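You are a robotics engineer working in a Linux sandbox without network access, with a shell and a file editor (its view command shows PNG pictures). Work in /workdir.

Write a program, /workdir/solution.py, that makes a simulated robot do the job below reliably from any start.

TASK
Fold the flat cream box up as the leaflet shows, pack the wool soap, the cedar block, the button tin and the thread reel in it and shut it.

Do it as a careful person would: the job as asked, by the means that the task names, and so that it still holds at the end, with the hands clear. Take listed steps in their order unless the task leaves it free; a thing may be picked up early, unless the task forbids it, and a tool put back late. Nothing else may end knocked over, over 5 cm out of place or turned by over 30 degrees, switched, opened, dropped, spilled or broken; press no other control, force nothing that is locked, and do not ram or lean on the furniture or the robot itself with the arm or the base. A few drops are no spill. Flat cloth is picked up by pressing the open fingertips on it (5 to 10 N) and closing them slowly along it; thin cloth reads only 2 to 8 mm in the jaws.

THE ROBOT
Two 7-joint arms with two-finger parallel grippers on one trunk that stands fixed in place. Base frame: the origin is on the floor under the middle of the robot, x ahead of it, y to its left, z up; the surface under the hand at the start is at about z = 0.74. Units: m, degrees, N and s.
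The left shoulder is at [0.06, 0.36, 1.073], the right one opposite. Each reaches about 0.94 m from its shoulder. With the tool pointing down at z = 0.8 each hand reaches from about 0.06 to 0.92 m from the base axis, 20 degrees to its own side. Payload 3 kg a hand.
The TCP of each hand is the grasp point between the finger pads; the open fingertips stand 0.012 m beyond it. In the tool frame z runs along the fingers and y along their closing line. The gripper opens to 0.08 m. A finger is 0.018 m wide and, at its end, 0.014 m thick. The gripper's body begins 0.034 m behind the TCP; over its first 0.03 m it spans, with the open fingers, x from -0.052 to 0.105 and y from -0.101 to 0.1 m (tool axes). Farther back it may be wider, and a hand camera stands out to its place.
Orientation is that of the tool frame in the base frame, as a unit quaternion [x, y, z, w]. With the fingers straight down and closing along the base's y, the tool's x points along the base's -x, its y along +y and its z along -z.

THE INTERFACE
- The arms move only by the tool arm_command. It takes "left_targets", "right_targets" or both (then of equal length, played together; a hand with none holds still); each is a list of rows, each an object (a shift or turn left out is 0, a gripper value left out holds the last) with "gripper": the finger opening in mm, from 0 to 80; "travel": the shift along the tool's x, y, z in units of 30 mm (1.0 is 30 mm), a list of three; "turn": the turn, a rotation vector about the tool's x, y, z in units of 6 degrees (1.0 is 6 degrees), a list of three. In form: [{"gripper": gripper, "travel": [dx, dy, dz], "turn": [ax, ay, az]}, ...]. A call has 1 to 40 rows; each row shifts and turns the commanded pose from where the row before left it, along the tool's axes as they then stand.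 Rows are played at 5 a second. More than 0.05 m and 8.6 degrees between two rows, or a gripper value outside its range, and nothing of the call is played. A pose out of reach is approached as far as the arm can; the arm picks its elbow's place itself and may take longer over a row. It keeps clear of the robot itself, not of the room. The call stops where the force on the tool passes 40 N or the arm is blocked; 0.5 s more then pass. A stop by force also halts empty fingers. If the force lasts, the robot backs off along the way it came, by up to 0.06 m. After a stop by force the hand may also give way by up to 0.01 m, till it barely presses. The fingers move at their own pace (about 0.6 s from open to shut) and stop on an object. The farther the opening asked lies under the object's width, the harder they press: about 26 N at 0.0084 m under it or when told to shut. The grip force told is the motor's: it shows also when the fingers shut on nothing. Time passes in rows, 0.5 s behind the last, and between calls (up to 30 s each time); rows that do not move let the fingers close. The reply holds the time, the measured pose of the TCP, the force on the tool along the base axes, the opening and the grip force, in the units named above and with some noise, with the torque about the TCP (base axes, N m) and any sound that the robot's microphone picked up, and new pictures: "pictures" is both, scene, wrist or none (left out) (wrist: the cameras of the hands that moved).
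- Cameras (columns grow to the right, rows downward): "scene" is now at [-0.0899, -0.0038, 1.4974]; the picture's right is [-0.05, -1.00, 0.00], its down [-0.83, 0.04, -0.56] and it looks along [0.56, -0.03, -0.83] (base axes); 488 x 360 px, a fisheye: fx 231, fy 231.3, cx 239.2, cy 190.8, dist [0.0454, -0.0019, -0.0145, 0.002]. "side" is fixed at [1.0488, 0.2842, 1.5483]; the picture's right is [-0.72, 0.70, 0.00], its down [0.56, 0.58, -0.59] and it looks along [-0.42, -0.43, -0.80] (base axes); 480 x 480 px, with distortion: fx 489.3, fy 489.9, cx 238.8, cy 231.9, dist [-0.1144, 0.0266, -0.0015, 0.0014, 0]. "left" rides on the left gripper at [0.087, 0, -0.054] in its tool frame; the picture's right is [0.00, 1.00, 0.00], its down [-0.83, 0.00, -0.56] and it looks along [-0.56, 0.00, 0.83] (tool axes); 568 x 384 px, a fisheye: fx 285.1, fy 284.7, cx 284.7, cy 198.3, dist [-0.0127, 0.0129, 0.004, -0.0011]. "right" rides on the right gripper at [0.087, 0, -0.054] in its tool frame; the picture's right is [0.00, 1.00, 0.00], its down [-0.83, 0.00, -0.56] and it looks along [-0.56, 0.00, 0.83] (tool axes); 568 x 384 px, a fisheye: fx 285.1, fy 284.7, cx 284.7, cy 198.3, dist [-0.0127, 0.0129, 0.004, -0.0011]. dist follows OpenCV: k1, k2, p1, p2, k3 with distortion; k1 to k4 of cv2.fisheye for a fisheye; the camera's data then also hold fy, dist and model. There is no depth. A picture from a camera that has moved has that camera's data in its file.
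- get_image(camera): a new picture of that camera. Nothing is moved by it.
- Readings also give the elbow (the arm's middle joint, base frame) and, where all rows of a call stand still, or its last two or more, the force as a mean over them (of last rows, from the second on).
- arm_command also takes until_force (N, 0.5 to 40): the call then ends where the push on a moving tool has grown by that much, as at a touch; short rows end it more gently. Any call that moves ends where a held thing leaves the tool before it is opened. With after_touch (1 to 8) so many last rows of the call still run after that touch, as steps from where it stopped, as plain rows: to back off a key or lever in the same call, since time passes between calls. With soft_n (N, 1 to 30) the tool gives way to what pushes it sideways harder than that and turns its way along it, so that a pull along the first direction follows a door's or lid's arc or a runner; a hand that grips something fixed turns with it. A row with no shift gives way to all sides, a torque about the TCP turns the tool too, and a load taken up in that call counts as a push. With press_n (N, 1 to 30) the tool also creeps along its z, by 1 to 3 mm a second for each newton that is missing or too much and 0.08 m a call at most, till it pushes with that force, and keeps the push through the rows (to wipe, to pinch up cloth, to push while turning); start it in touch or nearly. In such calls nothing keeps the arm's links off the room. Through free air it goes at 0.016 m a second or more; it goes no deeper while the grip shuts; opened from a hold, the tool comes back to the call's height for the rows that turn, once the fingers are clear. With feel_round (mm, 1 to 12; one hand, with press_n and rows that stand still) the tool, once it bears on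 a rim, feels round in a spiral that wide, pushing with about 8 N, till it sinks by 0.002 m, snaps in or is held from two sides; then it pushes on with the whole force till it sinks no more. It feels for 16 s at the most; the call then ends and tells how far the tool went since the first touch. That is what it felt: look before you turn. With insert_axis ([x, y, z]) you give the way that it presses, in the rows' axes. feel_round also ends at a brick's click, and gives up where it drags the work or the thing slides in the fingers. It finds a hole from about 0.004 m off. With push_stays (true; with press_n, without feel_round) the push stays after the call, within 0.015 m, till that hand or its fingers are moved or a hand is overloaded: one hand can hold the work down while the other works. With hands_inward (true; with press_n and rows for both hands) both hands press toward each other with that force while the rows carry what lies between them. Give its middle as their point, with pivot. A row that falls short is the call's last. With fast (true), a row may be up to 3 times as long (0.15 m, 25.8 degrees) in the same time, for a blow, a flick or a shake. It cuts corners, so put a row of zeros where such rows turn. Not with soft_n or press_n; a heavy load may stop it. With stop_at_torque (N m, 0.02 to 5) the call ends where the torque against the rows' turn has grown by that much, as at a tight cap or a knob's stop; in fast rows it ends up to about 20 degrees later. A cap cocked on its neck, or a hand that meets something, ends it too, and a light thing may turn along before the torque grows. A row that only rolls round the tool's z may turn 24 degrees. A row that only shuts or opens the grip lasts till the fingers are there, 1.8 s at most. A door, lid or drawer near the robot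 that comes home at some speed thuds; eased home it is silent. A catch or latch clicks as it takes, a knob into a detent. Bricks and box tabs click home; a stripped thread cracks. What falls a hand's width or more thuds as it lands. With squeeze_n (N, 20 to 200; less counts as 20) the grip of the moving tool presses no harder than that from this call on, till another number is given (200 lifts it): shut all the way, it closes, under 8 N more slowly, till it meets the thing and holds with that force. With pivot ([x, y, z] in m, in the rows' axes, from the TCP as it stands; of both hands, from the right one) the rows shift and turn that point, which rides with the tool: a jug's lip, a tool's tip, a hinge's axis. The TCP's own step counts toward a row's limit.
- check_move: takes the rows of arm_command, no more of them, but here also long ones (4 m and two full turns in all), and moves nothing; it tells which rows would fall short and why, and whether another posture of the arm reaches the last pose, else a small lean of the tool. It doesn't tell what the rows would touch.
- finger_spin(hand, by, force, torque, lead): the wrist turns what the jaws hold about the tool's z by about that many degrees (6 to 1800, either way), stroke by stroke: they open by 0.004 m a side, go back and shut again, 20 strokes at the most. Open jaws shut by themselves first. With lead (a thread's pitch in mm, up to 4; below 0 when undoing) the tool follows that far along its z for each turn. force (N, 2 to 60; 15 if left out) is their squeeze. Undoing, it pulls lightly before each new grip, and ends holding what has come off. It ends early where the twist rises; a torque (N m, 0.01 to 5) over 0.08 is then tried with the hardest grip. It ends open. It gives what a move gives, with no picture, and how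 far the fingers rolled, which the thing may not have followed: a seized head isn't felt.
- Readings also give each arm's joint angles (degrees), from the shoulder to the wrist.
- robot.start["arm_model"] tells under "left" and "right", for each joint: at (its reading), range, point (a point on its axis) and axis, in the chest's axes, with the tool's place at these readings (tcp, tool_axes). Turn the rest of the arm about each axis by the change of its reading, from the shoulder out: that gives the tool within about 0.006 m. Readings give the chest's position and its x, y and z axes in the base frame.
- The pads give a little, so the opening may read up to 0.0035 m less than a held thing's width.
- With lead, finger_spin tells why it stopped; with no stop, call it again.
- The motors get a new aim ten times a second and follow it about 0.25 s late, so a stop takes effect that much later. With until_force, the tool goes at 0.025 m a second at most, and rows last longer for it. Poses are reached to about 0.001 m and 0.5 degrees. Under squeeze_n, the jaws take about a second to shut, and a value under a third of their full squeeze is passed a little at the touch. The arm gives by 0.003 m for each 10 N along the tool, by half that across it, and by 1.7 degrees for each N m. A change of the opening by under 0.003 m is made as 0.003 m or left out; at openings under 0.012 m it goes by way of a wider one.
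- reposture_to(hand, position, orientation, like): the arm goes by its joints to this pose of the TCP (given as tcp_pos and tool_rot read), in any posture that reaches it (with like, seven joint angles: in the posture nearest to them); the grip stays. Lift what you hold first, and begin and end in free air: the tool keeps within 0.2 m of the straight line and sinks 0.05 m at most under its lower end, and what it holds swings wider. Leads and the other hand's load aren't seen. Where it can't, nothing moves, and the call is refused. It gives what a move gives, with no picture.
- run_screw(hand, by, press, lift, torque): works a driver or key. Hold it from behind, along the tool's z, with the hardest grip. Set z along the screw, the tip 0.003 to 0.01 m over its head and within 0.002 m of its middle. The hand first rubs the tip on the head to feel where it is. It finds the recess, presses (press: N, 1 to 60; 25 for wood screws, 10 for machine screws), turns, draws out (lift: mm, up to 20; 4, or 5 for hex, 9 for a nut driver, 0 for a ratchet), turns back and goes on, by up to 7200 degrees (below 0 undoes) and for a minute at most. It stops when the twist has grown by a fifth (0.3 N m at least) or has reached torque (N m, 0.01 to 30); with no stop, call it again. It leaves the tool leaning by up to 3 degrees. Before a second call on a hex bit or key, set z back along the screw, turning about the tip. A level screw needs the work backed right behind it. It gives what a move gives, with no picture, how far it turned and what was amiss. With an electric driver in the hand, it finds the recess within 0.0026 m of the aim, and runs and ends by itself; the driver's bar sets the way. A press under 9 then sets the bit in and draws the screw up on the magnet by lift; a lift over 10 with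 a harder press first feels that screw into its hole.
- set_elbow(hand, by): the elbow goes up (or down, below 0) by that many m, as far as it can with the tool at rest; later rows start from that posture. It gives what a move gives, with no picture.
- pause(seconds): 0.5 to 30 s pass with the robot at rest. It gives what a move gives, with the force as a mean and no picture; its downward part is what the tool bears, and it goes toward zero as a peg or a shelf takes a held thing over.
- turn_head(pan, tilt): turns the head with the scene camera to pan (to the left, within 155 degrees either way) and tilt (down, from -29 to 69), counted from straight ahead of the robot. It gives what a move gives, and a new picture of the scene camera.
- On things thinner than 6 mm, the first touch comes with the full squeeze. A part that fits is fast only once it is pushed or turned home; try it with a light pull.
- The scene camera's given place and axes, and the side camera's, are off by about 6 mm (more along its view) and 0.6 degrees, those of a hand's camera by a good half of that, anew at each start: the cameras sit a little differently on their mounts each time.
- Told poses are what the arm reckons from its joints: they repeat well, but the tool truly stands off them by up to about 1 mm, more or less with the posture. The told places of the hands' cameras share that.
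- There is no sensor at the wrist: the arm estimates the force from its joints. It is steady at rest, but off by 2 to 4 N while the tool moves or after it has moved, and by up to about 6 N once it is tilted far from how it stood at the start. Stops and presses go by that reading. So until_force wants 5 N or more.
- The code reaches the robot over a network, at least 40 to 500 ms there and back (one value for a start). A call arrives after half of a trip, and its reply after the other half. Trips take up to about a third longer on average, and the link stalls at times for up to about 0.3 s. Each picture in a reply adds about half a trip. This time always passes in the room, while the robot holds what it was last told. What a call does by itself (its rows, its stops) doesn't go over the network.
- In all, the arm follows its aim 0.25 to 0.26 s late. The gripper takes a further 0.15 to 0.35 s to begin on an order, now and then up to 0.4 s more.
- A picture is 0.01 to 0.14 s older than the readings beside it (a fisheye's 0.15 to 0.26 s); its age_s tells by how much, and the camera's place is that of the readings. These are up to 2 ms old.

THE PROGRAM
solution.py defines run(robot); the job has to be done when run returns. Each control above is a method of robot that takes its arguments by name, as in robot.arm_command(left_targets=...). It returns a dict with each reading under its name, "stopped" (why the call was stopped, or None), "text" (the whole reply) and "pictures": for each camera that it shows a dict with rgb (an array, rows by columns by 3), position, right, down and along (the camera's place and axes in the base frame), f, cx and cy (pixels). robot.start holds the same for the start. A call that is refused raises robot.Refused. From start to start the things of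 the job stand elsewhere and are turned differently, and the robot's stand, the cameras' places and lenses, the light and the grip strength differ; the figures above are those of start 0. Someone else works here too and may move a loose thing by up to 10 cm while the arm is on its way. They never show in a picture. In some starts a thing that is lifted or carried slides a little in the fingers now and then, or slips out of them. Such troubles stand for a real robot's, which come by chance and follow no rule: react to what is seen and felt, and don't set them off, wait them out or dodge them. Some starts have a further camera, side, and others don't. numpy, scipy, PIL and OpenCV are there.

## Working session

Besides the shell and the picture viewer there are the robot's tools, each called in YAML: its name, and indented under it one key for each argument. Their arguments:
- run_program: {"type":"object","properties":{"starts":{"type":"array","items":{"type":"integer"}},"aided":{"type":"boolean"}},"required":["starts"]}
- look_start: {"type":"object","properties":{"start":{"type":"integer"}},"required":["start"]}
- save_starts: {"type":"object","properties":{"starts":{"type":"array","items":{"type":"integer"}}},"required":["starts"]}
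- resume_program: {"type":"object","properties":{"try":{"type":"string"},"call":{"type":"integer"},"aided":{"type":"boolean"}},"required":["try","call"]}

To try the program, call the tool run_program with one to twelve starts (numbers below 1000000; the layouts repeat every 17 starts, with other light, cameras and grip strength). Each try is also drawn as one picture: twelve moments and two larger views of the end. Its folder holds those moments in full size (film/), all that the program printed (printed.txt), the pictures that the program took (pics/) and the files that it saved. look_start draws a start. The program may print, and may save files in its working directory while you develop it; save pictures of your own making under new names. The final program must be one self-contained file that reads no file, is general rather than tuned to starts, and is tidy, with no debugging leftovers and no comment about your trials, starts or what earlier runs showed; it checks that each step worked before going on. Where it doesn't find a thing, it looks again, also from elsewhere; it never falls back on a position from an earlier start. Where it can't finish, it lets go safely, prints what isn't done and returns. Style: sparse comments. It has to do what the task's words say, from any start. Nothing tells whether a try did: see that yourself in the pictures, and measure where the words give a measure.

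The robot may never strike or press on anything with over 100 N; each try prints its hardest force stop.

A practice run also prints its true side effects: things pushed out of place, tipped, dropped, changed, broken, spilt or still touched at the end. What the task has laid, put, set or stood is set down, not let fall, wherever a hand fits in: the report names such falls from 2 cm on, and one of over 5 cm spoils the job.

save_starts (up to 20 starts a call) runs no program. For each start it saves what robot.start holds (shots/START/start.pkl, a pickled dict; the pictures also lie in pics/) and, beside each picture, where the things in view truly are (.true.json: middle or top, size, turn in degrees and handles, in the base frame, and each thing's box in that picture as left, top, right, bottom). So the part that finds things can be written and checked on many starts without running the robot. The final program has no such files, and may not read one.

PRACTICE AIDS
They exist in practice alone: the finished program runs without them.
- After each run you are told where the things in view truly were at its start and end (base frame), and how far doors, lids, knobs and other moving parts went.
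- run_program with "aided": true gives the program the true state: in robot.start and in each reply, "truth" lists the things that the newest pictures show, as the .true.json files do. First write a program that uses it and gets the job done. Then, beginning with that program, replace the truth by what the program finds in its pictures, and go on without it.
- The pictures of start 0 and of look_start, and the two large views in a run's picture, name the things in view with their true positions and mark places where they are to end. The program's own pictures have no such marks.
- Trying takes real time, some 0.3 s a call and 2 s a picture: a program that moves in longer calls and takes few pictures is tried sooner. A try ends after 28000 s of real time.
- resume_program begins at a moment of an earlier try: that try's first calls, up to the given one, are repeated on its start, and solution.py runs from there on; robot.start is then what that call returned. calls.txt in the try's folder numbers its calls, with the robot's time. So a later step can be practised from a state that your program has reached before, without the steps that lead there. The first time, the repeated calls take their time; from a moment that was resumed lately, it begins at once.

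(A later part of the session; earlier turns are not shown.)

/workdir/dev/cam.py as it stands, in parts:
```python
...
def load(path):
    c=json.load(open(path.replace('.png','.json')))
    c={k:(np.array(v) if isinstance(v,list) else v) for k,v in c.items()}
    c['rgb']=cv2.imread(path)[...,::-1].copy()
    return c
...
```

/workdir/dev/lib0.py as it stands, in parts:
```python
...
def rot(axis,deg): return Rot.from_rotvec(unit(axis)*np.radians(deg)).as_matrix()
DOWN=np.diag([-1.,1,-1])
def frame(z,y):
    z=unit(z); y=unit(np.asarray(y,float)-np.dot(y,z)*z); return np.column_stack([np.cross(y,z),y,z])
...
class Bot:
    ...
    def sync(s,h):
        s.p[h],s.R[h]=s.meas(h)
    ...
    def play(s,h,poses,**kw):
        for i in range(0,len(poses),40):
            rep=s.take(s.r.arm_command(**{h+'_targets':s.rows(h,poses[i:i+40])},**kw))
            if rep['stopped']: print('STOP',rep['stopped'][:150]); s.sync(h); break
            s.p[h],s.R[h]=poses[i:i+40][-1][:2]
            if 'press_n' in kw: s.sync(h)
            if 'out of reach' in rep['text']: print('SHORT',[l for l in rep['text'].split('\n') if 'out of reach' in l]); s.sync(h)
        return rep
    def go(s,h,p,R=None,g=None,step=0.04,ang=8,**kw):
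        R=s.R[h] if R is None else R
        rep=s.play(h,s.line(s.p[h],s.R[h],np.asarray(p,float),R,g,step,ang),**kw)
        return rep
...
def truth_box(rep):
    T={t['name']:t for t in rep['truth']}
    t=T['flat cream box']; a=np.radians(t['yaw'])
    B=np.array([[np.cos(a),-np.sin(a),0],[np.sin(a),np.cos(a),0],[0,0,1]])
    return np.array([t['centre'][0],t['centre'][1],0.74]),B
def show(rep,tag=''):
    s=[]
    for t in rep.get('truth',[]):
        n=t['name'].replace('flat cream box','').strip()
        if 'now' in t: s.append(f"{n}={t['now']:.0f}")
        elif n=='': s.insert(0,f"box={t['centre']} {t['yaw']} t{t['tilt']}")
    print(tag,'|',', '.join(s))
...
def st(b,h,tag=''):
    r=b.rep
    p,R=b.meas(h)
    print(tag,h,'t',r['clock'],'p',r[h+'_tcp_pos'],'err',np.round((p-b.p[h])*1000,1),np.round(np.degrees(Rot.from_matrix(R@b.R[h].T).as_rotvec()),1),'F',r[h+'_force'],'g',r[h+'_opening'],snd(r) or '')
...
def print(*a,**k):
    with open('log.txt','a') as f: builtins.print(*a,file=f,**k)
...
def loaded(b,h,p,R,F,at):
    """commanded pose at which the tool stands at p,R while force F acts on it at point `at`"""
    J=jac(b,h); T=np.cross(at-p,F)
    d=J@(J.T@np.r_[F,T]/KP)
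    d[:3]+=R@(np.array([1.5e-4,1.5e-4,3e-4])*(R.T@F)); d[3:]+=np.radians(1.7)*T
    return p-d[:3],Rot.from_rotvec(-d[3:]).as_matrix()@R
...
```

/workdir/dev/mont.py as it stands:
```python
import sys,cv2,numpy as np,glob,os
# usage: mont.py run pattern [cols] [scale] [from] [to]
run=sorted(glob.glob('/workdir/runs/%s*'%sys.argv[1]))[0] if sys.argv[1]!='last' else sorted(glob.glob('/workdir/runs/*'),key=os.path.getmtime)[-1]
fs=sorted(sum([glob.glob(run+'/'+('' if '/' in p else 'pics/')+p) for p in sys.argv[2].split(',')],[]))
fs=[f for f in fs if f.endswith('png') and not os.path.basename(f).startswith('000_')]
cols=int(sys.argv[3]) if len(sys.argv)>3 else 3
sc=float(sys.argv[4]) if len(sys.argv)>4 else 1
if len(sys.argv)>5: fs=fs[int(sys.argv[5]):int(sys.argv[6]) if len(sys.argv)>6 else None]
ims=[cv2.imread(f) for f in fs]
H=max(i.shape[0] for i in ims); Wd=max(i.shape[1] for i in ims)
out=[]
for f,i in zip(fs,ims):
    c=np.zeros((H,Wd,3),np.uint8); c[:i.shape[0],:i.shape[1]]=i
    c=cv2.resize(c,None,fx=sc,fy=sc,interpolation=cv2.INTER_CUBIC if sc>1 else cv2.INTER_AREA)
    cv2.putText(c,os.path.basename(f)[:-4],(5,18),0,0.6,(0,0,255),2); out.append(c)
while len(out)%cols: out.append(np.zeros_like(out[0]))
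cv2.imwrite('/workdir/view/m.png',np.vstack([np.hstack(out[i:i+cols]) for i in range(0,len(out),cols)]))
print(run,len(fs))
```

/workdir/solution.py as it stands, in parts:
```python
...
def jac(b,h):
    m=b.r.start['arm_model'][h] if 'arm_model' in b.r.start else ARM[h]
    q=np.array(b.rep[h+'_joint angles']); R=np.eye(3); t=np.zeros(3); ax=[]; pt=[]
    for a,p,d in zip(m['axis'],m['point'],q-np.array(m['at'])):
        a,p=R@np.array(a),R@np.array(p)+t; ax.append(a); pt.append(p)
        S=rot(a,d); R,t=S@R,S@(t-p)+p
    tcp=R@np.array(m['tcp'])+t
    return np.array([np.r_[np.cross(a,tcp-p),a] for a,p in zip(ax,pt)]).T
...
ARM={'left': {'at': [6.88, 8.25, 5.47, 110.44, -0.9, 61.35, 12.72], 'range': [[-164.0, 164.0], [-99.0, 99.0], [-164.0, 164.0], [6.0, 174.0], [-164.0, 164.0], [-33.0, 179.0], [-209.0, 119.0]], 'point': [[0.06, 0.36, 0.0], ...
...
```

run_program:
  starts: [0]
  aided: true

```text
start 0: the program ran to its end; ended at 34 s after 20 calls; force stops 1, the hardest at 61 N; side effects: none; picture: runs/011_start0/film.png
truly, at the start (base frame, m): flat cream box middle [0.593, -0.021, 0.741], turned -175.0 degrees; wool soap middle [0.826, 0.025, 0.749], turned -48.0 degrees; flat cream box inside top [0.593, -0.022, 0.743], turned -175.0 degrees; cedar block middle [0.783, -0.215, 0.749], turned -140.0 degrees; button tin middle [0.395, -0.03, 0.749], turned 49.0 degrees; thread reel middle [0.446, -0.148, 0.75], turned 32.0 degrees; flat cream box right lid wing middle [0.518, -0.198, 0.741], turned to 0.0 degrees (shut 90.0, open 0.0); flat cream box lid flap middle [0.615, -0.264, 0.741], turned to 0.0 degrees (shut 90.0, open 0.0); box leaflet middle [0.661, -0.431, 0.873], turned -180.0 degrees; flat cream box lid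 middle [0.608, -0.187, 0.741], turned to -0.0 degrees (shut 90.0, open 0.0); flat cream box right back ear middle [0.501, -0.115, 0.741], turned to 0.0 degrees (shut 90.0, open 0.0); flat cream box back wall middle [0.601, -0.107, 0.741], turned to -0.0 degrees (shut 90.0, open 0.0); flat cream box inner wall middle [0.581, 0.11, 0.741], turned to 0.0 degrees (shut 90.0, open 0.0); flat cream box left lid wing middle [0.7, -0.182, 0.741], turned to 0.0 degrees (shut 90.0, open 0.0); flat cream box right side middle [0.492, -0.03, 0.741], turned to 0.0 degrees (shut 90.0, open 0.0); flat cream box wall top middle [0.583, 0.088, 0.741], turned to -0.0 degrees (shut 90.0, open 0.0)
truly, at the end (base frame, m): flat cream box middle [0.606, -0.019, 0.742], turned -176.0 degrees; wool soap middle [0.826, 0.025, 0.749], turned -48.0 degrees; flat cream box inside top [0.606, -0.021, 0.743], turned -176.0 degrees; cedar block middle [0.783, -0.215, 0.749], turned -140.0 degrees; button tin middle [0.395, -0.03, 0.749], turned 49.0 degrees; thread reel middle [0.446, -0.148, 0.75], turned 32.0 degrees; flat cream box right side middle [0.505, -0.026, 0.743], turned to 3.6 degrees (shut 90.0, open 0.0); flat cream box right back ear middle [0.512, -0.112, 0.743], turned to 0.0 degrees (shut 90.0, open 0.0); flat cream box right front ear middle [0.499, 0.061, 0.743], turned to 0.0 degrees (shut 90.0, open 0.0); flat cream box back wall middle [0.612, -0.105, 0.742], turned to 0.0 degrees (shut 90.0, open 0.0); flat cream box front wall middle [0.6, 0.067, 0.742], turned to 0.3 degrees (shut 90.0, open 0.0); flat cream box wall top middle [0.598, 0.09, 0.742], turned to -0.0 degrees (shut 90.0, open 0.0); flat cream box inner wall middle [0.597, 0.112, 0.742], turned to -0.0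 degrees (shut 90.0, open 0.0); flat cream box right lid wing middle [0.527, -0.195, 0.742], turned to 0.0 degrees (shut 90.0, open 0.0); flat cream box lid middle [0.618, -0.186, 0.742], turned to -0.0 degrees (shut 90.0, open 0.0); flat cream box left side middle [0.707, -0.012, 0.742], turned to 0.1 degrees (shut 90.0, open 0.0)
truly, parts that move: flat cream box right lid wing turns from 90 (shut) to 0 (open) degrees: 0 at the start, 0 to 0 on the way, 0 at the end; flat cream box lid flap turns from 90 (shut) to 0 (open) degrees: 0 at the start, 0 to 0 on the way, 0 at the end; flat cream box lid turns from 90 (shut) to 0 (open) degrees: -0 at the start, -0 to -0 on the way, -0 at the end; flat cream box right back ear turns from 90 (shut) to 0 (open) degrees: 0 at the start, 0 to 0 on the way, 0 at the end; flat cream box back wall turns from 90 (shut) to 0 (open) degrees: -0 at the start, -0 to -0 on the way, 0 at the end; flat cream box inner wall turns from 90 (shut) to 0 (open) degrees: 0 at the start, 0 to 0 on the way, -0 at the end; flat cream box left lid wing turns from 90 (shut) to 0 (open) degrees: 0 at the start, 0 to 0 on the way, 0 at the end; flat cream box right side turns from 90 (shut) to 0 (open) degrees: 0 at the start, 0 to 16.7 on the way, 3.6 at the end
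```

```bash
cd /workdir; cat runs/011*/log.txt | cut -c1-140; python3 dev/mont.py 011 '*' 3 1
```

```text
pressed right t 7.5 p [0.51, -0.0283, 0.7538] err [ 2.1  1.5 10.1] [ 0.4 -1.9 -0.2] F [-4.0, -5.8, 24.0] g 0.0791 
closed right t 8.8 p [0.51, -0.0282, 0.7538] err [ 1.1  1.5 10. ] [ 0.4 -1.8 -0. ] F [-4.8, -4.0, 25.1] g 0.0738 
17.5
-8 right t 10.9 p [0.5124, -0.0281, 0.7597] err [2.  1.5 8.8] [ 0.4 -2.2  0. ] F [-4.0, -0.9, 19.1] g 0.0728 
14.6
 | box=[0.593, -0.021, 0.741] -175.0 t0, right side=17, right back ear=0, right front ear=0, front wall=0, back wall=0, wall top=-0, inner w
 | box=[0.601, -0.021, 0.742] -176.0 t0, right side=1, right back ear=0, right front ear=0, back wall=0, front wall=0, wall top=-0, inner wa
pressed right t 17.1 p [0.5099, -0.0282, 0.7538] err [ 2.   1.6 10.1] [ 0.4 -1.9 -0.1] F [-5.1, -4.2, 23.6] g 0.0791 
closed right t 18.4 p [0.5129, -0.0279, 0.754] err [ 4.   1.8 10.1] [ 0.5 -1.8 -0.2] F [-0.2, -2.5, 22.1] g 0.0683 
4.6
-14 right t 20.7 p [0.5155, -0.0282, 0.7634] err [5.4 1.4 8.4] [ 0.6 -2.3 -0.1] F [4.3, 2.1, 18.1] g 0.0665 
0.6
 | box=[0.597, -0.021, 0.741] -176.0 t0, right side=4, right back ear=0, right front ear=0, back wall=0, front wall=0, wall top=-0, inner wa
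SHORT ["right hand out of reach, approached as far as the arm can: row 1 (row 1: the arm can't take that pose from this posture; short by 0.
 | box=[0.603, -0.021, 0.742] -176.0 t0, right side=4, right back ear=0, right front ear=0, back wall=0, front wall=0, wall top=-0, inner wa
STOP stopped in row 2 (right hand): the force on the tool passed its limit at 61 N (the readings are from after the stop); the commanded pos
pressed right t 26.8 p [0.5085, -0.0287, 0.754] err [ 0.5  1.1 10.2] [ 0.2 -1.7 -0.4] F [-8.7, -3.8, 26.0] g 0.0784 ['stops so far: 1, the h
closed right t 28.1 p [0.5135, -0.0278, 0.754] err [ 4.5  1.9 10.1] [ 0.3 -2.  -0.2] F [2.7, -0.4, 22.1] g 0.0648 ['stops so far: 1, the har
1.1
-20 right t 31.0 p [0.5164, -0.028, 0.7674] err [5.  1.5 8.8] [ 0.5 -2.  -0.1] F [3.0, 1.7, 19.2] g 0.0637 ['stops so far: 1, the hardest at
0.1
 | box=[0.6, -0.02, 0.741] -176.0 t0, right side=4, right back ear=0, right front ear=0, back wall=0, front wall=0, wall top=-0, inner wall=
 | box=[0.606, -0.019, 0.742] -176.0 t0, right side=4, right back ear=0, right front ear=0, back wall=0, front wall=0, wall top=-0, inner wa
/workdir/runs/011_start0 6
```

```bash
cd /workdir/dev && grep SHORT ../runs/011*/log.txt; cat > e6.py <<'EOF'
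def run(robot):
    b=Bot(robot)
    o,B=truth_box(robot.start)
    W=lambda x,y,z:o+B@np.array([x,y,z])
    X,Y,Z=B.T
    b.go('left',[0.5,0.35,1.1],DOWN)
    h='right'
    def pose(xa,tilt,g,N,y=0.0,z=0.0032):
        R=rot(Y,tilt)@frame(-Z,X)
        A=W(xa,y,z); p=A-R@np.array([0,-g/2-(0.0 if tilt>0 else 0.012),0.012])-(0 if tilt>0 else 0.012*X)
        return loaded(b,h,p,R,N*Z,A-0.006*X)
    b.go(h,*pose(0.043,2,0.08,0,z=0.1),g=80)
    for top,N,gc in ((-14,25,66),(-22,25,64)):
        b.go(h,*pose(0.043,2,0.08,0,z=0.03),g=80)
        b.go(h,*pose(0.043,2,0.08,0,z=0.006),step=0.01)
        b.go(h,*pose(0.043,1.8,0.08,N),step=0.003); st(b,h,'pressed')
        b.go(h,*pose(0.045,1.8,0.074,N),g=gc); st(b,h,'closed'); print(b.rep['right_finger_force'])
        g=b.rep['right_opening']
        P=[pose(0.1195-g,t,g*np.cos(np.radians(t-2)),N)+(None,) for t in np.arange(1,top-1,-2.)]
        r=b.play(h,P,pictures='wrist'); st(b,h,top); print(b.rep['right_finger_force'],b.rep['right_joint angles']); show(r)
        r=b.go(h,b.p[h]+0.012*Z); st(b,h,'unload')
        r=b.go(h,b.p[h]+0.005*Z,g=80); st(b,h,'open')
        r=b.go(h,b.p[h]+0.06*Z,g=80,pictures='wrist'); show(r); st(b,h,'up'); b.sync(h)
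        o,B=truth_box(r); X,Y,Z=B.T
EOF
cat lib0.py e6.py > ../solution.py
```

```text
SHORT ["right hand out of reach, approached as far as the arm can: row 1 (row 1: the arm can't take that pose from this posture; short by 0.0 m and 3.0 degrees)"]
```

run_program:
  starts: [0]
  aided: true

```text
start 0: the program ran to its end; ended at 27 s after 18 calls; force stops 0; side effects: none; picture: runs/012_start0/film.png
truly, at the start (base frame, m): flat cream box middle [0.593, -0.021, 0.741], turned -175.0 degrees; wool soap middle [0.826, 0.025, 0.749], turned -48.0 degrees; flat cream box inside top [0.593, -0.022, 0.743], turned -175.0 degrees; cedar block middle [0.783, -0.215, 0.749], turned -140.0 degrees; button tin middle [0.395, -0.03, 0.749], turned 49.0 degrees; thread reel middle [0.446, -0.148, 0.75], turned 32.0 degrees; flat cream box right lid wing middle [0.518, -0.198, 0.741], turned to 0.0 degrees (shut 90.0, open 0.0); flat cream box lid flap middle [0.615, -0.264, 0.741], turned to 0.0 degrees (shut 90.0, open 0.0); box leaflet middle [0.661, -0.431, 0.873], turned -180.0 degrees; flat cream box lid middle [0.608, -0.187, 0.741], turned to -0.0 degrees (shut 90.0, open 0.0); flat cream box right back ear middle [0.501, -0.115, 0.741], turned to 0.0 degrees (shut 90.0, open 0.0); flat cream box back wall middle [0.601, -0.107, 0.741], turned to -0.0 degrees (shut 90.0, open 0.0); flat cream box inner wall middle [0.581, 0.11, 0.741], turned to 0.0 degrees (shut 90.0, open 0.0); flat cream box left lid wing middle [0.7, -0.182, 0.741], turned to 0.0 degrees (shut 90.0, open 0.0); flat cream box right side middle [0.492, -0.03, 0.741], turned to 0.0 degrees (shut 90.0, open 0.0); flat cream box wall top middle [0.583, 0.088, 0.741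], turned to -0.0 degrees (shut 90.0, open 0.0)
truly, at the end (base frame, m): flat cream box middle [0.588, -0.023, 0.742], turned -174.0 degrees; wool soap middle [0.826, 0.025, 0.749], turned -48.0 degrees; flat cream box inside top [0.588, -0.025, 0.743], turned -174.0 degrees; cedar block middle [0.783, -0.215, 0.749], turned -140.0 degrees; button tin middle [0.395, -0.03, 0.749], turned 49.0 degrees; thread reel middle [0.446, -0.148, 0.75], turned 32.0 degrees; flat cream box right side middle [0.487, -0.033, 0.745], turned to 10.2 degrees (shut 90.0, open 0.0); flat cream box right back ear middle [0.496, -0.118, 0.745], turned to 0.0 degrees (shut 90.0, open 0.0); flat cream box right front ear middle [0.479, 0.054, 0.745], turned to 0.0 degrees (shut 90.0, open 0.0); flat cream box back wall middle [0.596, -0.109, 0.742], turned to -0.0 degrees (shut 90.0, open 0.0); flat cream box front wall middle [0.579, 0.063, 0.742], turned to 0.0 degrees (shut 90.0, open 0.0); flat cream box wall top middle [0.577, 0.085, 0.742], turned to -0.0 degrees (shut 90.0, open 0.0); flat cream box inner wall middle [0.574, 0.108, 0.742], turned to -0.0 degrees (shut 90.0, open 0.0); flat cream box right lid wing middle [0.514, -0.201, 0.742], turned to 0.0 degrees (shut 90.0, open 0.0); flat cream box left side middle [0.688, -0.013, 0.742], turned to 0.0 degrees (shut 90.0, open 0.0); flat cream box lid middle [0.604, -0.19, 0.742], turned to 0.0 degrees (shut 90.0, open 0.0)
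truly, parts that move: flat cream box right lid wing turns from 90 (shut) to 0 (open) degrees: 0 at the start, 0 to 0 on the way, 0 at the end; flat cream box lid flap turns from 90 (shut) to 0 (open) degrees: 0 at the start, 0 to 0 on the way, 0 at the end; flat cream box lid turns from 90 (shut) to 0 (open) degrees: -0 at the start, -0.1 to -0 on the way, 0 at the end; flat cream box right back ear turns from 90 (shut) to 0 (open) degrees: 0 at the start, 0 to 0 on the way, 0 at the end; flat cream box back wall turns from 90 (shut) to 0 (open) degrees: -0 at the start, -0 to -0 on the way, -0 at the end; flat cream box inner wall turns from 90 (shut) to 0 (open) degrees: 0 at the start, 0 to 0 on the way, -0 at the end; flat cream box left lid wing turns from 90 (shut) to 0 (open) degrees: 0 at the start, 0 to 0 on the way, 0 at the end; flat cream box right side turns from 90 (shut) to 0 (open) degrees: 0 at the start, 0 to 10.6 on the way, 10.2 at the end
```

```bash
cd /workdir; cat runs/012*/log.txt | cut -c1-160; python3 dev/mont.py 012 '*' 2 1
```

```text
pressed right t 8.5 p [0.51, -0.0282, 0.7539] err [ 2.1  1.6 10.2] [ 0.4 -1.9 -0. ] F [-4.1, -3.3, 24.8] g 0.0794 
closed right t 9.8 p [0.5097, -0.0281, 0.7539] err [ 0.8  1.6 10.1] [ 0.4 -1.8 -0. ] F [-7.1, -3.7, 25.1] g 0.0731 
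17.3
-14 right t 12.0 p [0.5157, -0.0277, 0.7636] err [3.1 1.7 8. ] [ 0.4 -1.7  0.1] F [0.1, 0.2, 19.0] g 0.0658 
0.1 [14.2, 39.4, 20.5, 113.0, -10.5, 41.7, -55.0]
 | box=[0.591, -0.021, 0.741] -175.0 t0, right side=6, right back ear=0, right front ear=0, front wall=0, back wall=0, wall top=0, inner wall=-0, right lid wing
unload right t 12.9 p [0.5119, -0.0295, 0.767] err [-0.7 -0.1 -0.6] [ 0.1 -0.2  0.2] F [-0.7, 0.1, 1.3] g 0.0665 
open right t 14.2 p [0.5122, -0.0295, 0.7717] err [-0.4 -0.1 -0.9] [ 0.1 -0.1  0.2] F [-2.8, 0.5, 1.6] g 0.0801 
 | box=[0.589, -0.022, 0.742] -174.0 t0, right side=6, right back ear=0, right front ear=0, front wall=0, back wall=-0, wall top=0, inner wall=-0, right lid win
up right t 15.2 p [0.5121, -0.0296, 0.8318] err [-0.5 -0.2 -0.8] [ 0.1 -0.1  0.2] F [0.7, 0.3, 0.4] g 0.0801 
pressed right t 19.3 p [0.5062, -0.0309, 0.7542] err [ 2.1  1.3 10.4] [ 0.4 -1.6 -0.3] F [-3.5, -0.6, 21.5] g 0.0794 
closed right t 20.7 p [0.5059, -0.0307, 0.7542] err [ 0.8  1.4 10.3] [ 0.2 -1.6 -0.3] F [-7.0, -1.6, 23.1] g 0.0675 
7.9
-22 right t 23.7 p [0.5143, -0.0304, 0.7689] err [4.1 1.1 8.6] [ 0.4 -1.4 -0.1] F [0.9, 0.1, 20.7] g 0.0633 
0.0 [10.7, 42.3, 23.9, 107.3, -8.6, 52.7, -57.9]
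 | box=[0.59, -0.022, 0.741] -174.0 t0, right side=10, right back ear=0, right front ear=0, back wall=0, front wall=0, wall top=-0, inner wall=-0, right lid win
unload right t 24.6 p [0.51, -0.032, 0.7722] err [-0.2 -0.5 -0.1] [ 0.  -0.1 -0.1] F [0.2, 1.8, 2.6] g 0.0644 
open right t 25.9 p [0.5107, -0.0316, 0.7771] err [ 0.5 -0.1 -0.2] [ 0.1  0.  -0.1] F [0.7, 2.6, 1.6] g 0.0801 
 | box=[0.588, -0.023, 0.742] -174.0 t0, right side=10, right back ear=0, right front ear=0, back wall=-0, front wall=0, wall top=-0, inner wall=-0, right lid w
up right t 26.9 p [0.5104, -0.0317, 0.8368] err [ 0.2 -0.2 -0.5] [-0.   0.  -0.1] F [0.6, -0.2, 0.6] g 0.0801 
/workdir/runs/012_start0 4
```

```bash
cd /workdir/dev && cat > lib1.py <<'EOF'
import numpy as np, cv2, json, pickle, builtins
from scipy.spatial.transform import Rotation as Rot
np.set_printoptions(precision=4, suppress=True)
def print(*a,**k):
    with open('log.txt','a') as f: builtins.print(*a,file=f,**k)
X,Y,Z=np.eye(3)
def unit(v):
    v=np.asarray(v,float); return v/np.linalg.norm(v)
def rot(axis,deg): return Rot.from_rotvec(unit(axis)*np.radians(deg)).as_matrix()
def V(*a): return np.array(a,float)/1000
def lean(d,deg): return rot(np.cross(Z,d),deg)
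def upright(cam): 
    cam=unit(cam); return np.column_stack([cam,np.cross(-Z,cam),-Z])
DOWN=upright(-X)
CAM_P=np.array([0.087,0,-0.054]); CAM_R=np.column_stack([[0,1,0],[-0.8264,0,-0.5631],[-0.5631,0,0.8264]])
KP=np.array([4500,4500,3500,3500,2000,2000,2000.])
HANDS=('left','right')
def line(a,b,step=0.04,ang=8):
    rv=Rot.from_matrix(a[1].T@b[1]).as_rotvec()
    n=max(1,int(np.ceil(max(np.linalg.norm(b[0]-a[0])/step,np.degrees(np.linalg.norm(rv))/ang))))
    return [(a[0]+(b[0]-a[0])*k/n,a[1]@Rot.from_rotvec(rv*k/n).as_matrix()) for k in range(1,n+1)]
class Bot:
    def __init__(s,robot):
        s.r=robot; s.rep=robot.start; s.aim={h:s.meas(h) for h in HANDS}
    def meas(s,h):
        return np.array(s.rep[h+'_tcp_pos']),Rot.from_quat(s.rep[h+'_tool_rot']).as_matrix()
    def sync(s,h): s.aim[h]=s.meas(h)
    def rows(s,start,poses,g=None):
        p,R=start; out=[]
        for q,Q in poses:
            out.append({'travel':(R.T@(q-p)/0.03).tolist(),'turn':(np.degrees(Rot.from_matrix(R.T@Q).as_rotvec())/6).tolist()}); p,R=q,Q
        if g is not None: out[0]['gripper']=float(g)
        return out
    def path(s,h,way,step=0.04,ang=8):
        out=[]; a=s.aim[h]
        for w in way: out+=line(a,w,step,ang); a=w
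        return out
    def play(s,paths,g={},**kw):
        n=max(len(v) for v in paths.values())
        paths={h:v+[v[-1]]*(n-len(v)) for h,v in paths.items()}
        for i in range(0,n,40):
            args={h+'_targets':s.rows(s.aim[h],v[i:i+40],g.get(h) if i==0 else None) for h,v in paths.items()}
            s.rep=rep=s.r.arm_command(**args,**kw)
            for h,v in paths.items(): s.aim[h]=v[i:i+40][-1]
            short=[l for l in rep['text'].split('\n') if 'out of reach' in l]
            if rep['stopped'] or short:
                print('STOP',(rep['stopped'] or '')[:150],short)
                for h in paths: s.sync(h)
                break
        return rep
    def go(s,h,*way,g=None,step=0.04,ang=8,**kw):
        return s.play({h:s.path(h,way,step,ang)},{h:g},**kw)
    def jac(s,h):
        m=ARM[h]
        q=np.array(s.rep[h+'_joint angles']); R=np.eye(3); t=np.zeros(3); ax=[]; pt=[]
        for a,p,d in zip(m['axis'],m['point'],q-np.array(m['at'])):
            a,p=R@np.array(a),R@np.array(p)+t; ax.append(a); pt.append(p)
            S=rot(a,d); R,t=S@R,S@(t-p)+p
        tcp=R@np.array(m['tcp'])+t
        return np.array([np.r_[np.cross(a,tcp-p),a] for a,p in zip(ax,pt)]).T
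    def loaded(s,h,pose,F,at=None):
        p,R=pose
        J=s.jac(h); T=np.zeros(3) if at is None else np.cross(at-p,F)
        d=J@(J.T@np.r_[F,T]/KP)
        d[:3]+=R@(np.array([1.5e-4,1.5e-4,3e-4])*(R.T@F)); d[3:]+=np.radians(1.7)*T
        return p-d[:3],Rot.from_rotvec(-d[3:]).as_matrix()@R
def cam_pose(pos,along,right):
    a=unit(along); r=unit(np.asarray(right,float)-np.dot(right,a)*a)
    R=np.column_stack([r,np.cross(a,r),a])@CAM_R.T
    return np.asarray(pos)-R@CAM_P,R
def up(pose,d): return pose[0]+d*Z,pose[1]
class Box:
    def __init__(s,rep): s.set(rep)
    def set(s,rep):
        T={t['name']:t for t in rep['truth']}
        t=T['flat cream box']; s.B=rot(Z,t['yaw']); s.o=np.array([t['centre'][0],t['centre'][1],0.7402])
    def w(s,p): return s.o+s.B@p
    def pose(s,p,R,pt): return s.w(p-R@pt),s.B@R
def show(rep,tag=''):
    s=[]
    for t in rep.get('truth',[]):
        n=t['name'].replace('flat cream box','').strip()
        n=n.replace('right ','R').replace('left ','L').replace('front ear','fe').replace('back ear','be').replace('lid wing','wing').replace(' wall','').replace('wall ','').replace('lid flap','flap')
        if 'now' in t:
            if abs(t['now'])>0.5: s.append(f"{n}={t['now']:.1f}")
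        elif n=='': s.insert(0,f"box={t['centre']} {t['yaw']} t{t['tilt']}")
    print(tag,'|',', '.join(s[:1]+sorted(s[1:])))
def snd(rep):
    return [l[:150] for l in rep['text'].split('\n') if not l.startswith(('left_','right_','clock','chest','head','left joints','right joints','stops so'))]
def st(b,h,tag=''):
    r=b.rep; p,R=b.meas(h)
    print(tag,h[0],'t',r['clock'],'err',np.round((p-b.aim[h][0])*1000,1),np.round(np.degrees(Rot.from_matrix(R@b.aim[h][1].T).as_rotvec()),1),'F',r[h+'_force'],'g',r[h+'_opening'],snd(r) or '')
EOF
python3 - <<'EOF'
import pickle
d=pickle.load(open('/workdir/shots/0/start.pkl','rb'))
open('/workdir/dev/lib1.py','a').write('ARM='+repr(d['arm_model'])+'\n')
EOF
cat > f1.py <<'EOF'
def hold(b,box,h,cam,x,y,tilt=20,N=20,g=80):
    R=lean(cam,tilt)@upright(cam)
    P=box.pose(V(x,y,3),R,V(8,0,12))
    b.go(h,up(P,0.07),up(P,0.015),g=g)
    b.go(h,b.loaded(h,P,N*Z),step=0.005); st(b,h,'hold')
    return P
def release(b,h,P,d=0.07):
    b.go(h,up(P,0.004),up(P,d))
def lift_edge(b,box,h,cam,hinge,out,L,final,beta=12,F0=10,dbg=False):
    """inner pad of the outer finger lifts the panel's edge"""
    R0=lean(cam,beta)@upright(cam)
    sy=np.sign(R0[:,1]@out)
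    def pose(u,z,al,low=1.0):
        R=lean(out,al)@R0
        return box.pose(hinge+out*u/1000+Z*z/1000,R,V(8*low,sy*40,12))
    P=pose(L+5,0.3,3)
    b.go(h,up(P,0.07),up(P,0.012),g=80)
    b.go(h,P,step=0.005); st(b,h,'down')
    way=[]
    def at(phi,r,al,F,off):
        t=np.radians(phi); d=out*np.cos(t)+Z*np.sin(t)
        P=pose(r*np.cos(t)+off*np.sin(t),1.5+r*np.sin(t)-off*np.cos(t),al)
        return b.loaded(h,P,box.B@d*F)
    b.go(h,at(0,L-F0*0.25,3,F0,1.2),step=0.003); st(b,h,'push')
    for phi in range(3,final+1,3):
        al=np.interp(phi,[0,30,60,100],[3,14,14,5])
        F=np.interp(phi,[0,25,50],[F0,F0,0])
        r=L-np.interp(phi,[0,25,50,70],[F0*0.25,F0*0.25,5,8])
        off=np.interp(phi,[0,25,60],[1.2,1.2,1.5])
        way.append(at(phi,r,al,F,off))
        if dbg and phi in (15,30,45,60,75,90):
            show(b.go(h,*way,pictures='wrist'),phi); st(b,h); way=[]
    r=b.go(h,*way,pictures='wrist'); show(r,'final'); st(b,h)
    r=b.go(h,at(70,L-8,5,0,1.5),pose(L*0.4,55,5),pictures='wrist'); show(r,'released'); st(b,h)
def run(robot):
    b=Bot(robot); box=Box(robot.start)
    F,K='left','right'
    b.go(F,(box.w(V(0,-180,200)),box.B@upright(-Y)))
    PK=hold(b,box,K,Y,0,35,22)
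    lift_edge(b,box,F,-Y,V(81.3,-35,0),X,38.2,105,dbg=True)
    lift_edge(b,box,F,-Y,V(-81.3,-35,0),-X,38.2,114)
    show(robot.get_image(camera='side'))
EOF
cat lib1.py f1.py > ../solution.py
```

```text
(no output)
```

run_program:
  starts: [0]
  aided: true

```text
start 0: the program ran to its end; ended at 36 s after 20 calls; force stops 0; side effects: care box is still touched; picture: runs/013_start0/film.png
truly, at the start (base frame, m): flat cream box middle [0.593, -0.021, 0.741], turned -175.0 degrees; wool soap middle [0.826, 0.025, 0.749], turned -48.0 degrees; flat cream box inside top [0.593, -0.022, 0.743], turned -175.0 degrees; cedar block middle [0.783, -0.215, 0.749], turned -140.0 degrees; button tin middle [0.395, -0.03, 0.749], turned 49.0 degrees; thread reel middle [0.446, -0.148, 0.75], turned 32.0 degrees; flat cream box right lid wing middle [0.518, -0.198, 0.741], turned to 0.0 degrees (shut 90.0, open 0.0); flat cream box lid flap middle [0.615, -0.264, 0.741], turned to 0.0 degrees (shut 90.0, open 0.0); box leaflet middle [0.661, -0.431, 0.873], turned -180.0 degrees; flat cream box lid middle [0.608, -0.187, 0.741], turned to -0.0 degrees (shut 90.0, open 0.0); flat cream box right back ear middle [0.501, -0.115, 0.741], turned to 0.0 degrees (shut 90.0, open 0.0); flat cream box back wall middle [0.601, -0.107, 0.741], turned to -0.0 degrees (shut 90.0, open 0.0); flat cream box inner wall middle [0.581, 0.11, 0.741], turned to 0.0 degrees (shut 90.0, open 0.0); flat cream box left lid wing middle [0.7, -0.182, 0.741], turned to 0.0 degrees (shut 90.0, open 0.0); flat cream box right side middle [0.492, -0.03, 0.741], turned to 0.0 degrees (shut 90.0, open 0.0); flat cream box wall top middle [0.583, 0.088, 0.741], turned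 to -0.0 degrees (shut 90.0, open 0.0)
truly, at the end (base frame, m): flat cream box middle [0.594, -0.021, 0.741], turned -175.0 degrees; wool soap middle [0.826, 0.025, 0.749], turned -48.0 degrees; flat cream box inside top [0.594, -0.022, 0.743], turned -175.0 degrees; cedar block middle [0.783, -0.215, 0.749], turned -140.0 degrees; button tin middle [0.395, -0.03, 0.749], turned 49.0 degrees; thread reel middle [0.446, -0.148, 0.75], turned 32.0 degrees; flat cream box back wall middle [0.602, -0.107, 0.741], turned to 0.0 degrees (shut 90.0, open 0.0); flat cream box right side middle [0.493, -0.03, 0.741], turned to 0.0 degrees (shut 90.0, open 0.0); flat cream box right front ear middle [0.485, 0.057, 0.742], turned to -0.0 degrees (shut 90.0, open 0.0); flat cream box left side middle [0.695, -0.011, 0.742], turned to 0.0 degrees (shut 90.0, open 0.0); flat cream box right back ear middle [0.501, -0.115, 0.741], turned to 0.0 degrees (shut 90.0, open 0.0); flat cream box left back ear middle [0.702, -0.097, 0.742], turned to 0.0 degrees (shut 90.0, open 0.0); flat cream box front wall middle [0.586, 0.065, 0.742], turned to -0.0 degrees (shut 90.0, open 0.0); flat cream box wall top middle [0.584, 0.088, 0.742], turned to -0.0 degrees (shut 90.0, open 0.0); flat cream box lid middle [0.609, -0.187, 0.741], turned to -0.0 degrees (shut 90.0, open 0.0); flat cream box inner wall middle [0.582, 0.111, 0.742], turned to -0.0 degrees (shut 90.0, open 0.0)
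truly, parts that move: flat cream box right lid wing turns from 90 (shut) to 0 (open) degrees: 0 at the start, 0 to 0 on the way, 0 at the end; flat cream box lid flap turns from 90 (shut) to 0 (open) degrees: 0 at the start, 0 to 0 on the way, 0 at the end; flat cream box lid turns from 90 (shut) to 0 (open) degrees: -0 at the start, -0 to -0 on the way, -0 at the end; flat cream box right back ear turns from 90 (shut) to 0 (open) degrees: 0 at the start, 0 to 0 on the way, 0 at the end; flat cream box back wall turns from 90 (shut) to 0 (open) degrees: -0 at the start, -0 to -0 on the way, 0 at the end; flat cream box inner wall turns from 90 (shut) to 0 (open) degrees: 0 at the start, 0 to 0 on the way, -0 at the end; flat cream box left lid wing turns from 90 (shut) to 0 (open) degrees: 0 at the start, 0 to 0 on the way, 0 at the end; flat cream box right side turns from 90 (shut) to 0 (open) degrees: 0 at the start, 0 to 0 on the way, 0 at the end
```

```bash
cd /workdir; cat runs/013*/log.txt | cut -c1-200; python3 dev/mont.py 013 '*' 4 0.8
```

```text
hold r t 8.2 err [1.6 0.2 8.1] [ 0.1 -0.3  0. ] F [-5.2, -2.0, 18.7] g 0.0798 
STOP  ['left hand out of reach, approached as far as the arm can: row 6 (row 6: the arm would meet the other arm; short by 0.029 m and 2.0 degrees)']
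STOP  ['left hand out of reach, approached as far as the arm can: row 4 (row 4: the arm would meet the other arm; short by 0.005 m and 0.0 degrees)']
down l t 11.7 err [0. 0. 0.] [0. 0. 0.] F [-2.1, -0.2, 0.7] g 0.0801 ['left hand out of reach, approached as far as the arm can: row 4 (row 4: the arm would meet the other arm; short by 0.005 m and 0.
push l t 17.3 err [-0.6  2.9 12.9] [-0.1  0.4  0.1] F [-1.6, -0.7, 1.5] g 0.0801 
15 | box=[0.594, -0.021, 0.741] -175.0 t0
 l t 18.9 err [-0.4  3.3 12.9] [-0.3  0.2  0.1] F [1.0, -1.5, -1.2] g 0.0801 
30 | box=[0.594, -0.021, 0.741] -175.0 t0
 l t 20.6 err [ 0.3  3.1 12.8] [-0.   0.1  0.2] F [-0.5, -0.7, 0.2] g 0.0801 
45 | box=[0.594, -0.021, 0.741] -175.0 t0
 l t 22.3 err [ 0.4  2.7 12.7] [-0.   0.1  0.2] F [-2.6, -0.3, -1.0] g 0.0801 
60 | box=[0.594, -0.021, 0.741] -175.0 t0
 l t 24.0 err [-6.3  2.3  9.2] [-0.   0.1  0.2] F [-1.5, -0.5, 0.4] g 0.0801 
75 | box=[0.594, -0.021, 0.741] -175.0 t0
 l t 25.6 err [-15.4   1.5   9.3] [ 0.3 -3.3  0.2] F [-1.5, -0.5, 0.3] g 0.0801 
90 | box=[0.594, -0.021, 0.741] -175.0 t0
 l t 27.3 err [-24.3   0.7  10.1] [ 0.6 -6.6  0.2] F [-1.4, -0.6, 0.3] g 0.0801 
final | box=[0.594, -0.021, 0.741] -175.0 t0
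 l t 29.0 err [-32.8   0.   12.2] [ 0.8 -8.9  0.2] F [-1.4, -0.4, 0.3] g 0.0801 
STOP  ['left hand out of reach, approached as far as the arm can: row 2 (row 2: the arm would meet the other arm; short by 0.012 m and 0.0 degrees)']
released | box=[0.594, -0.021, 0.741] -175.0 t0
 l t 30.1 err [0. 0. 0.] [0. 0. 0.] F [-2.0, -0.6, 0.8] g 0.0801 ['left hand out of reach, approached as far as the arm can: row 2 (row 2: the arm would meet the other arm; short by 0.012 m and 0.0 de
STOP  ['left hand out of reach, approached as far as the arm can: row 1 (row 1: the arm would meet the other arm; short by 0.035 m and 3.0 degrees)']
STOP  ['left hand out of reach, approached as far as the arm can: row 2 (row 2: the arm would meet the other arm; short by 0.005 m and 0.0 degrees)']
down l t 32.0 err [0. 0. 0.] [0. 0. 0.] F [-2.8, -0.1, 0.6] g 0.0801 ['left hand out of reach, approached as far as the arm can: row 2 (row 2: the arm would meet the other arm; short by 0.005 m and 0.
STOP  ['left hand out of reach, approached as far as the arm can: row 6 (row 6: the arm would meet the other arm; short by 0.003 m and 0.0 degrees)']
push l t 33.8 err [0. 0. 0.] [0. 0. 0.] F [-2.5, -0.3, 0.8] g 0.0801 ['left hand out of reach, approached as far as the arm can: row 6 (row 6: the arm would meet the other arm; short by 0.003 m and 0.
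STOP  ['left hand out of reach, approached as far as the arm can: row 1 (row 1: the arm would meet the other arm; short by 0.034 m and 4.0 degrees)']
final | box=[0.594, -0.021, 0.741] -175.0 t0
 l t 34.7 err [0. 0. 0.] [0. 0. 0.] F [-2.6, -0.1, 0.7] g 0.0801 ['left hand out of reach, approached as far as the arm can: row 1 (row 1: the arm would meet the other arm; short by 0.034 m and 4.0 de
STOP  ['left hand out of reach, approached as far as the arm can: row 1 (row 1: the arm would meet the other arm; short by 0.036 m and 5.0 degrees)']
released | box=[0.594, -0.021, 0.741] -175.0 t0
 l t 35.5 err [0. 0. 0.] [0. 0. 0.] F [-2.8, -0.1, 1.0] g 0.0801 ['left hand out of reach, approached as far as the arm can: row 1 (row 1: the arm would meet the other arm; short by 0.036 m and 5.0 de
 | box=[0.594, -0.021, 0.741] -175.0 t0
/workdir/runs/013_start0 11
```

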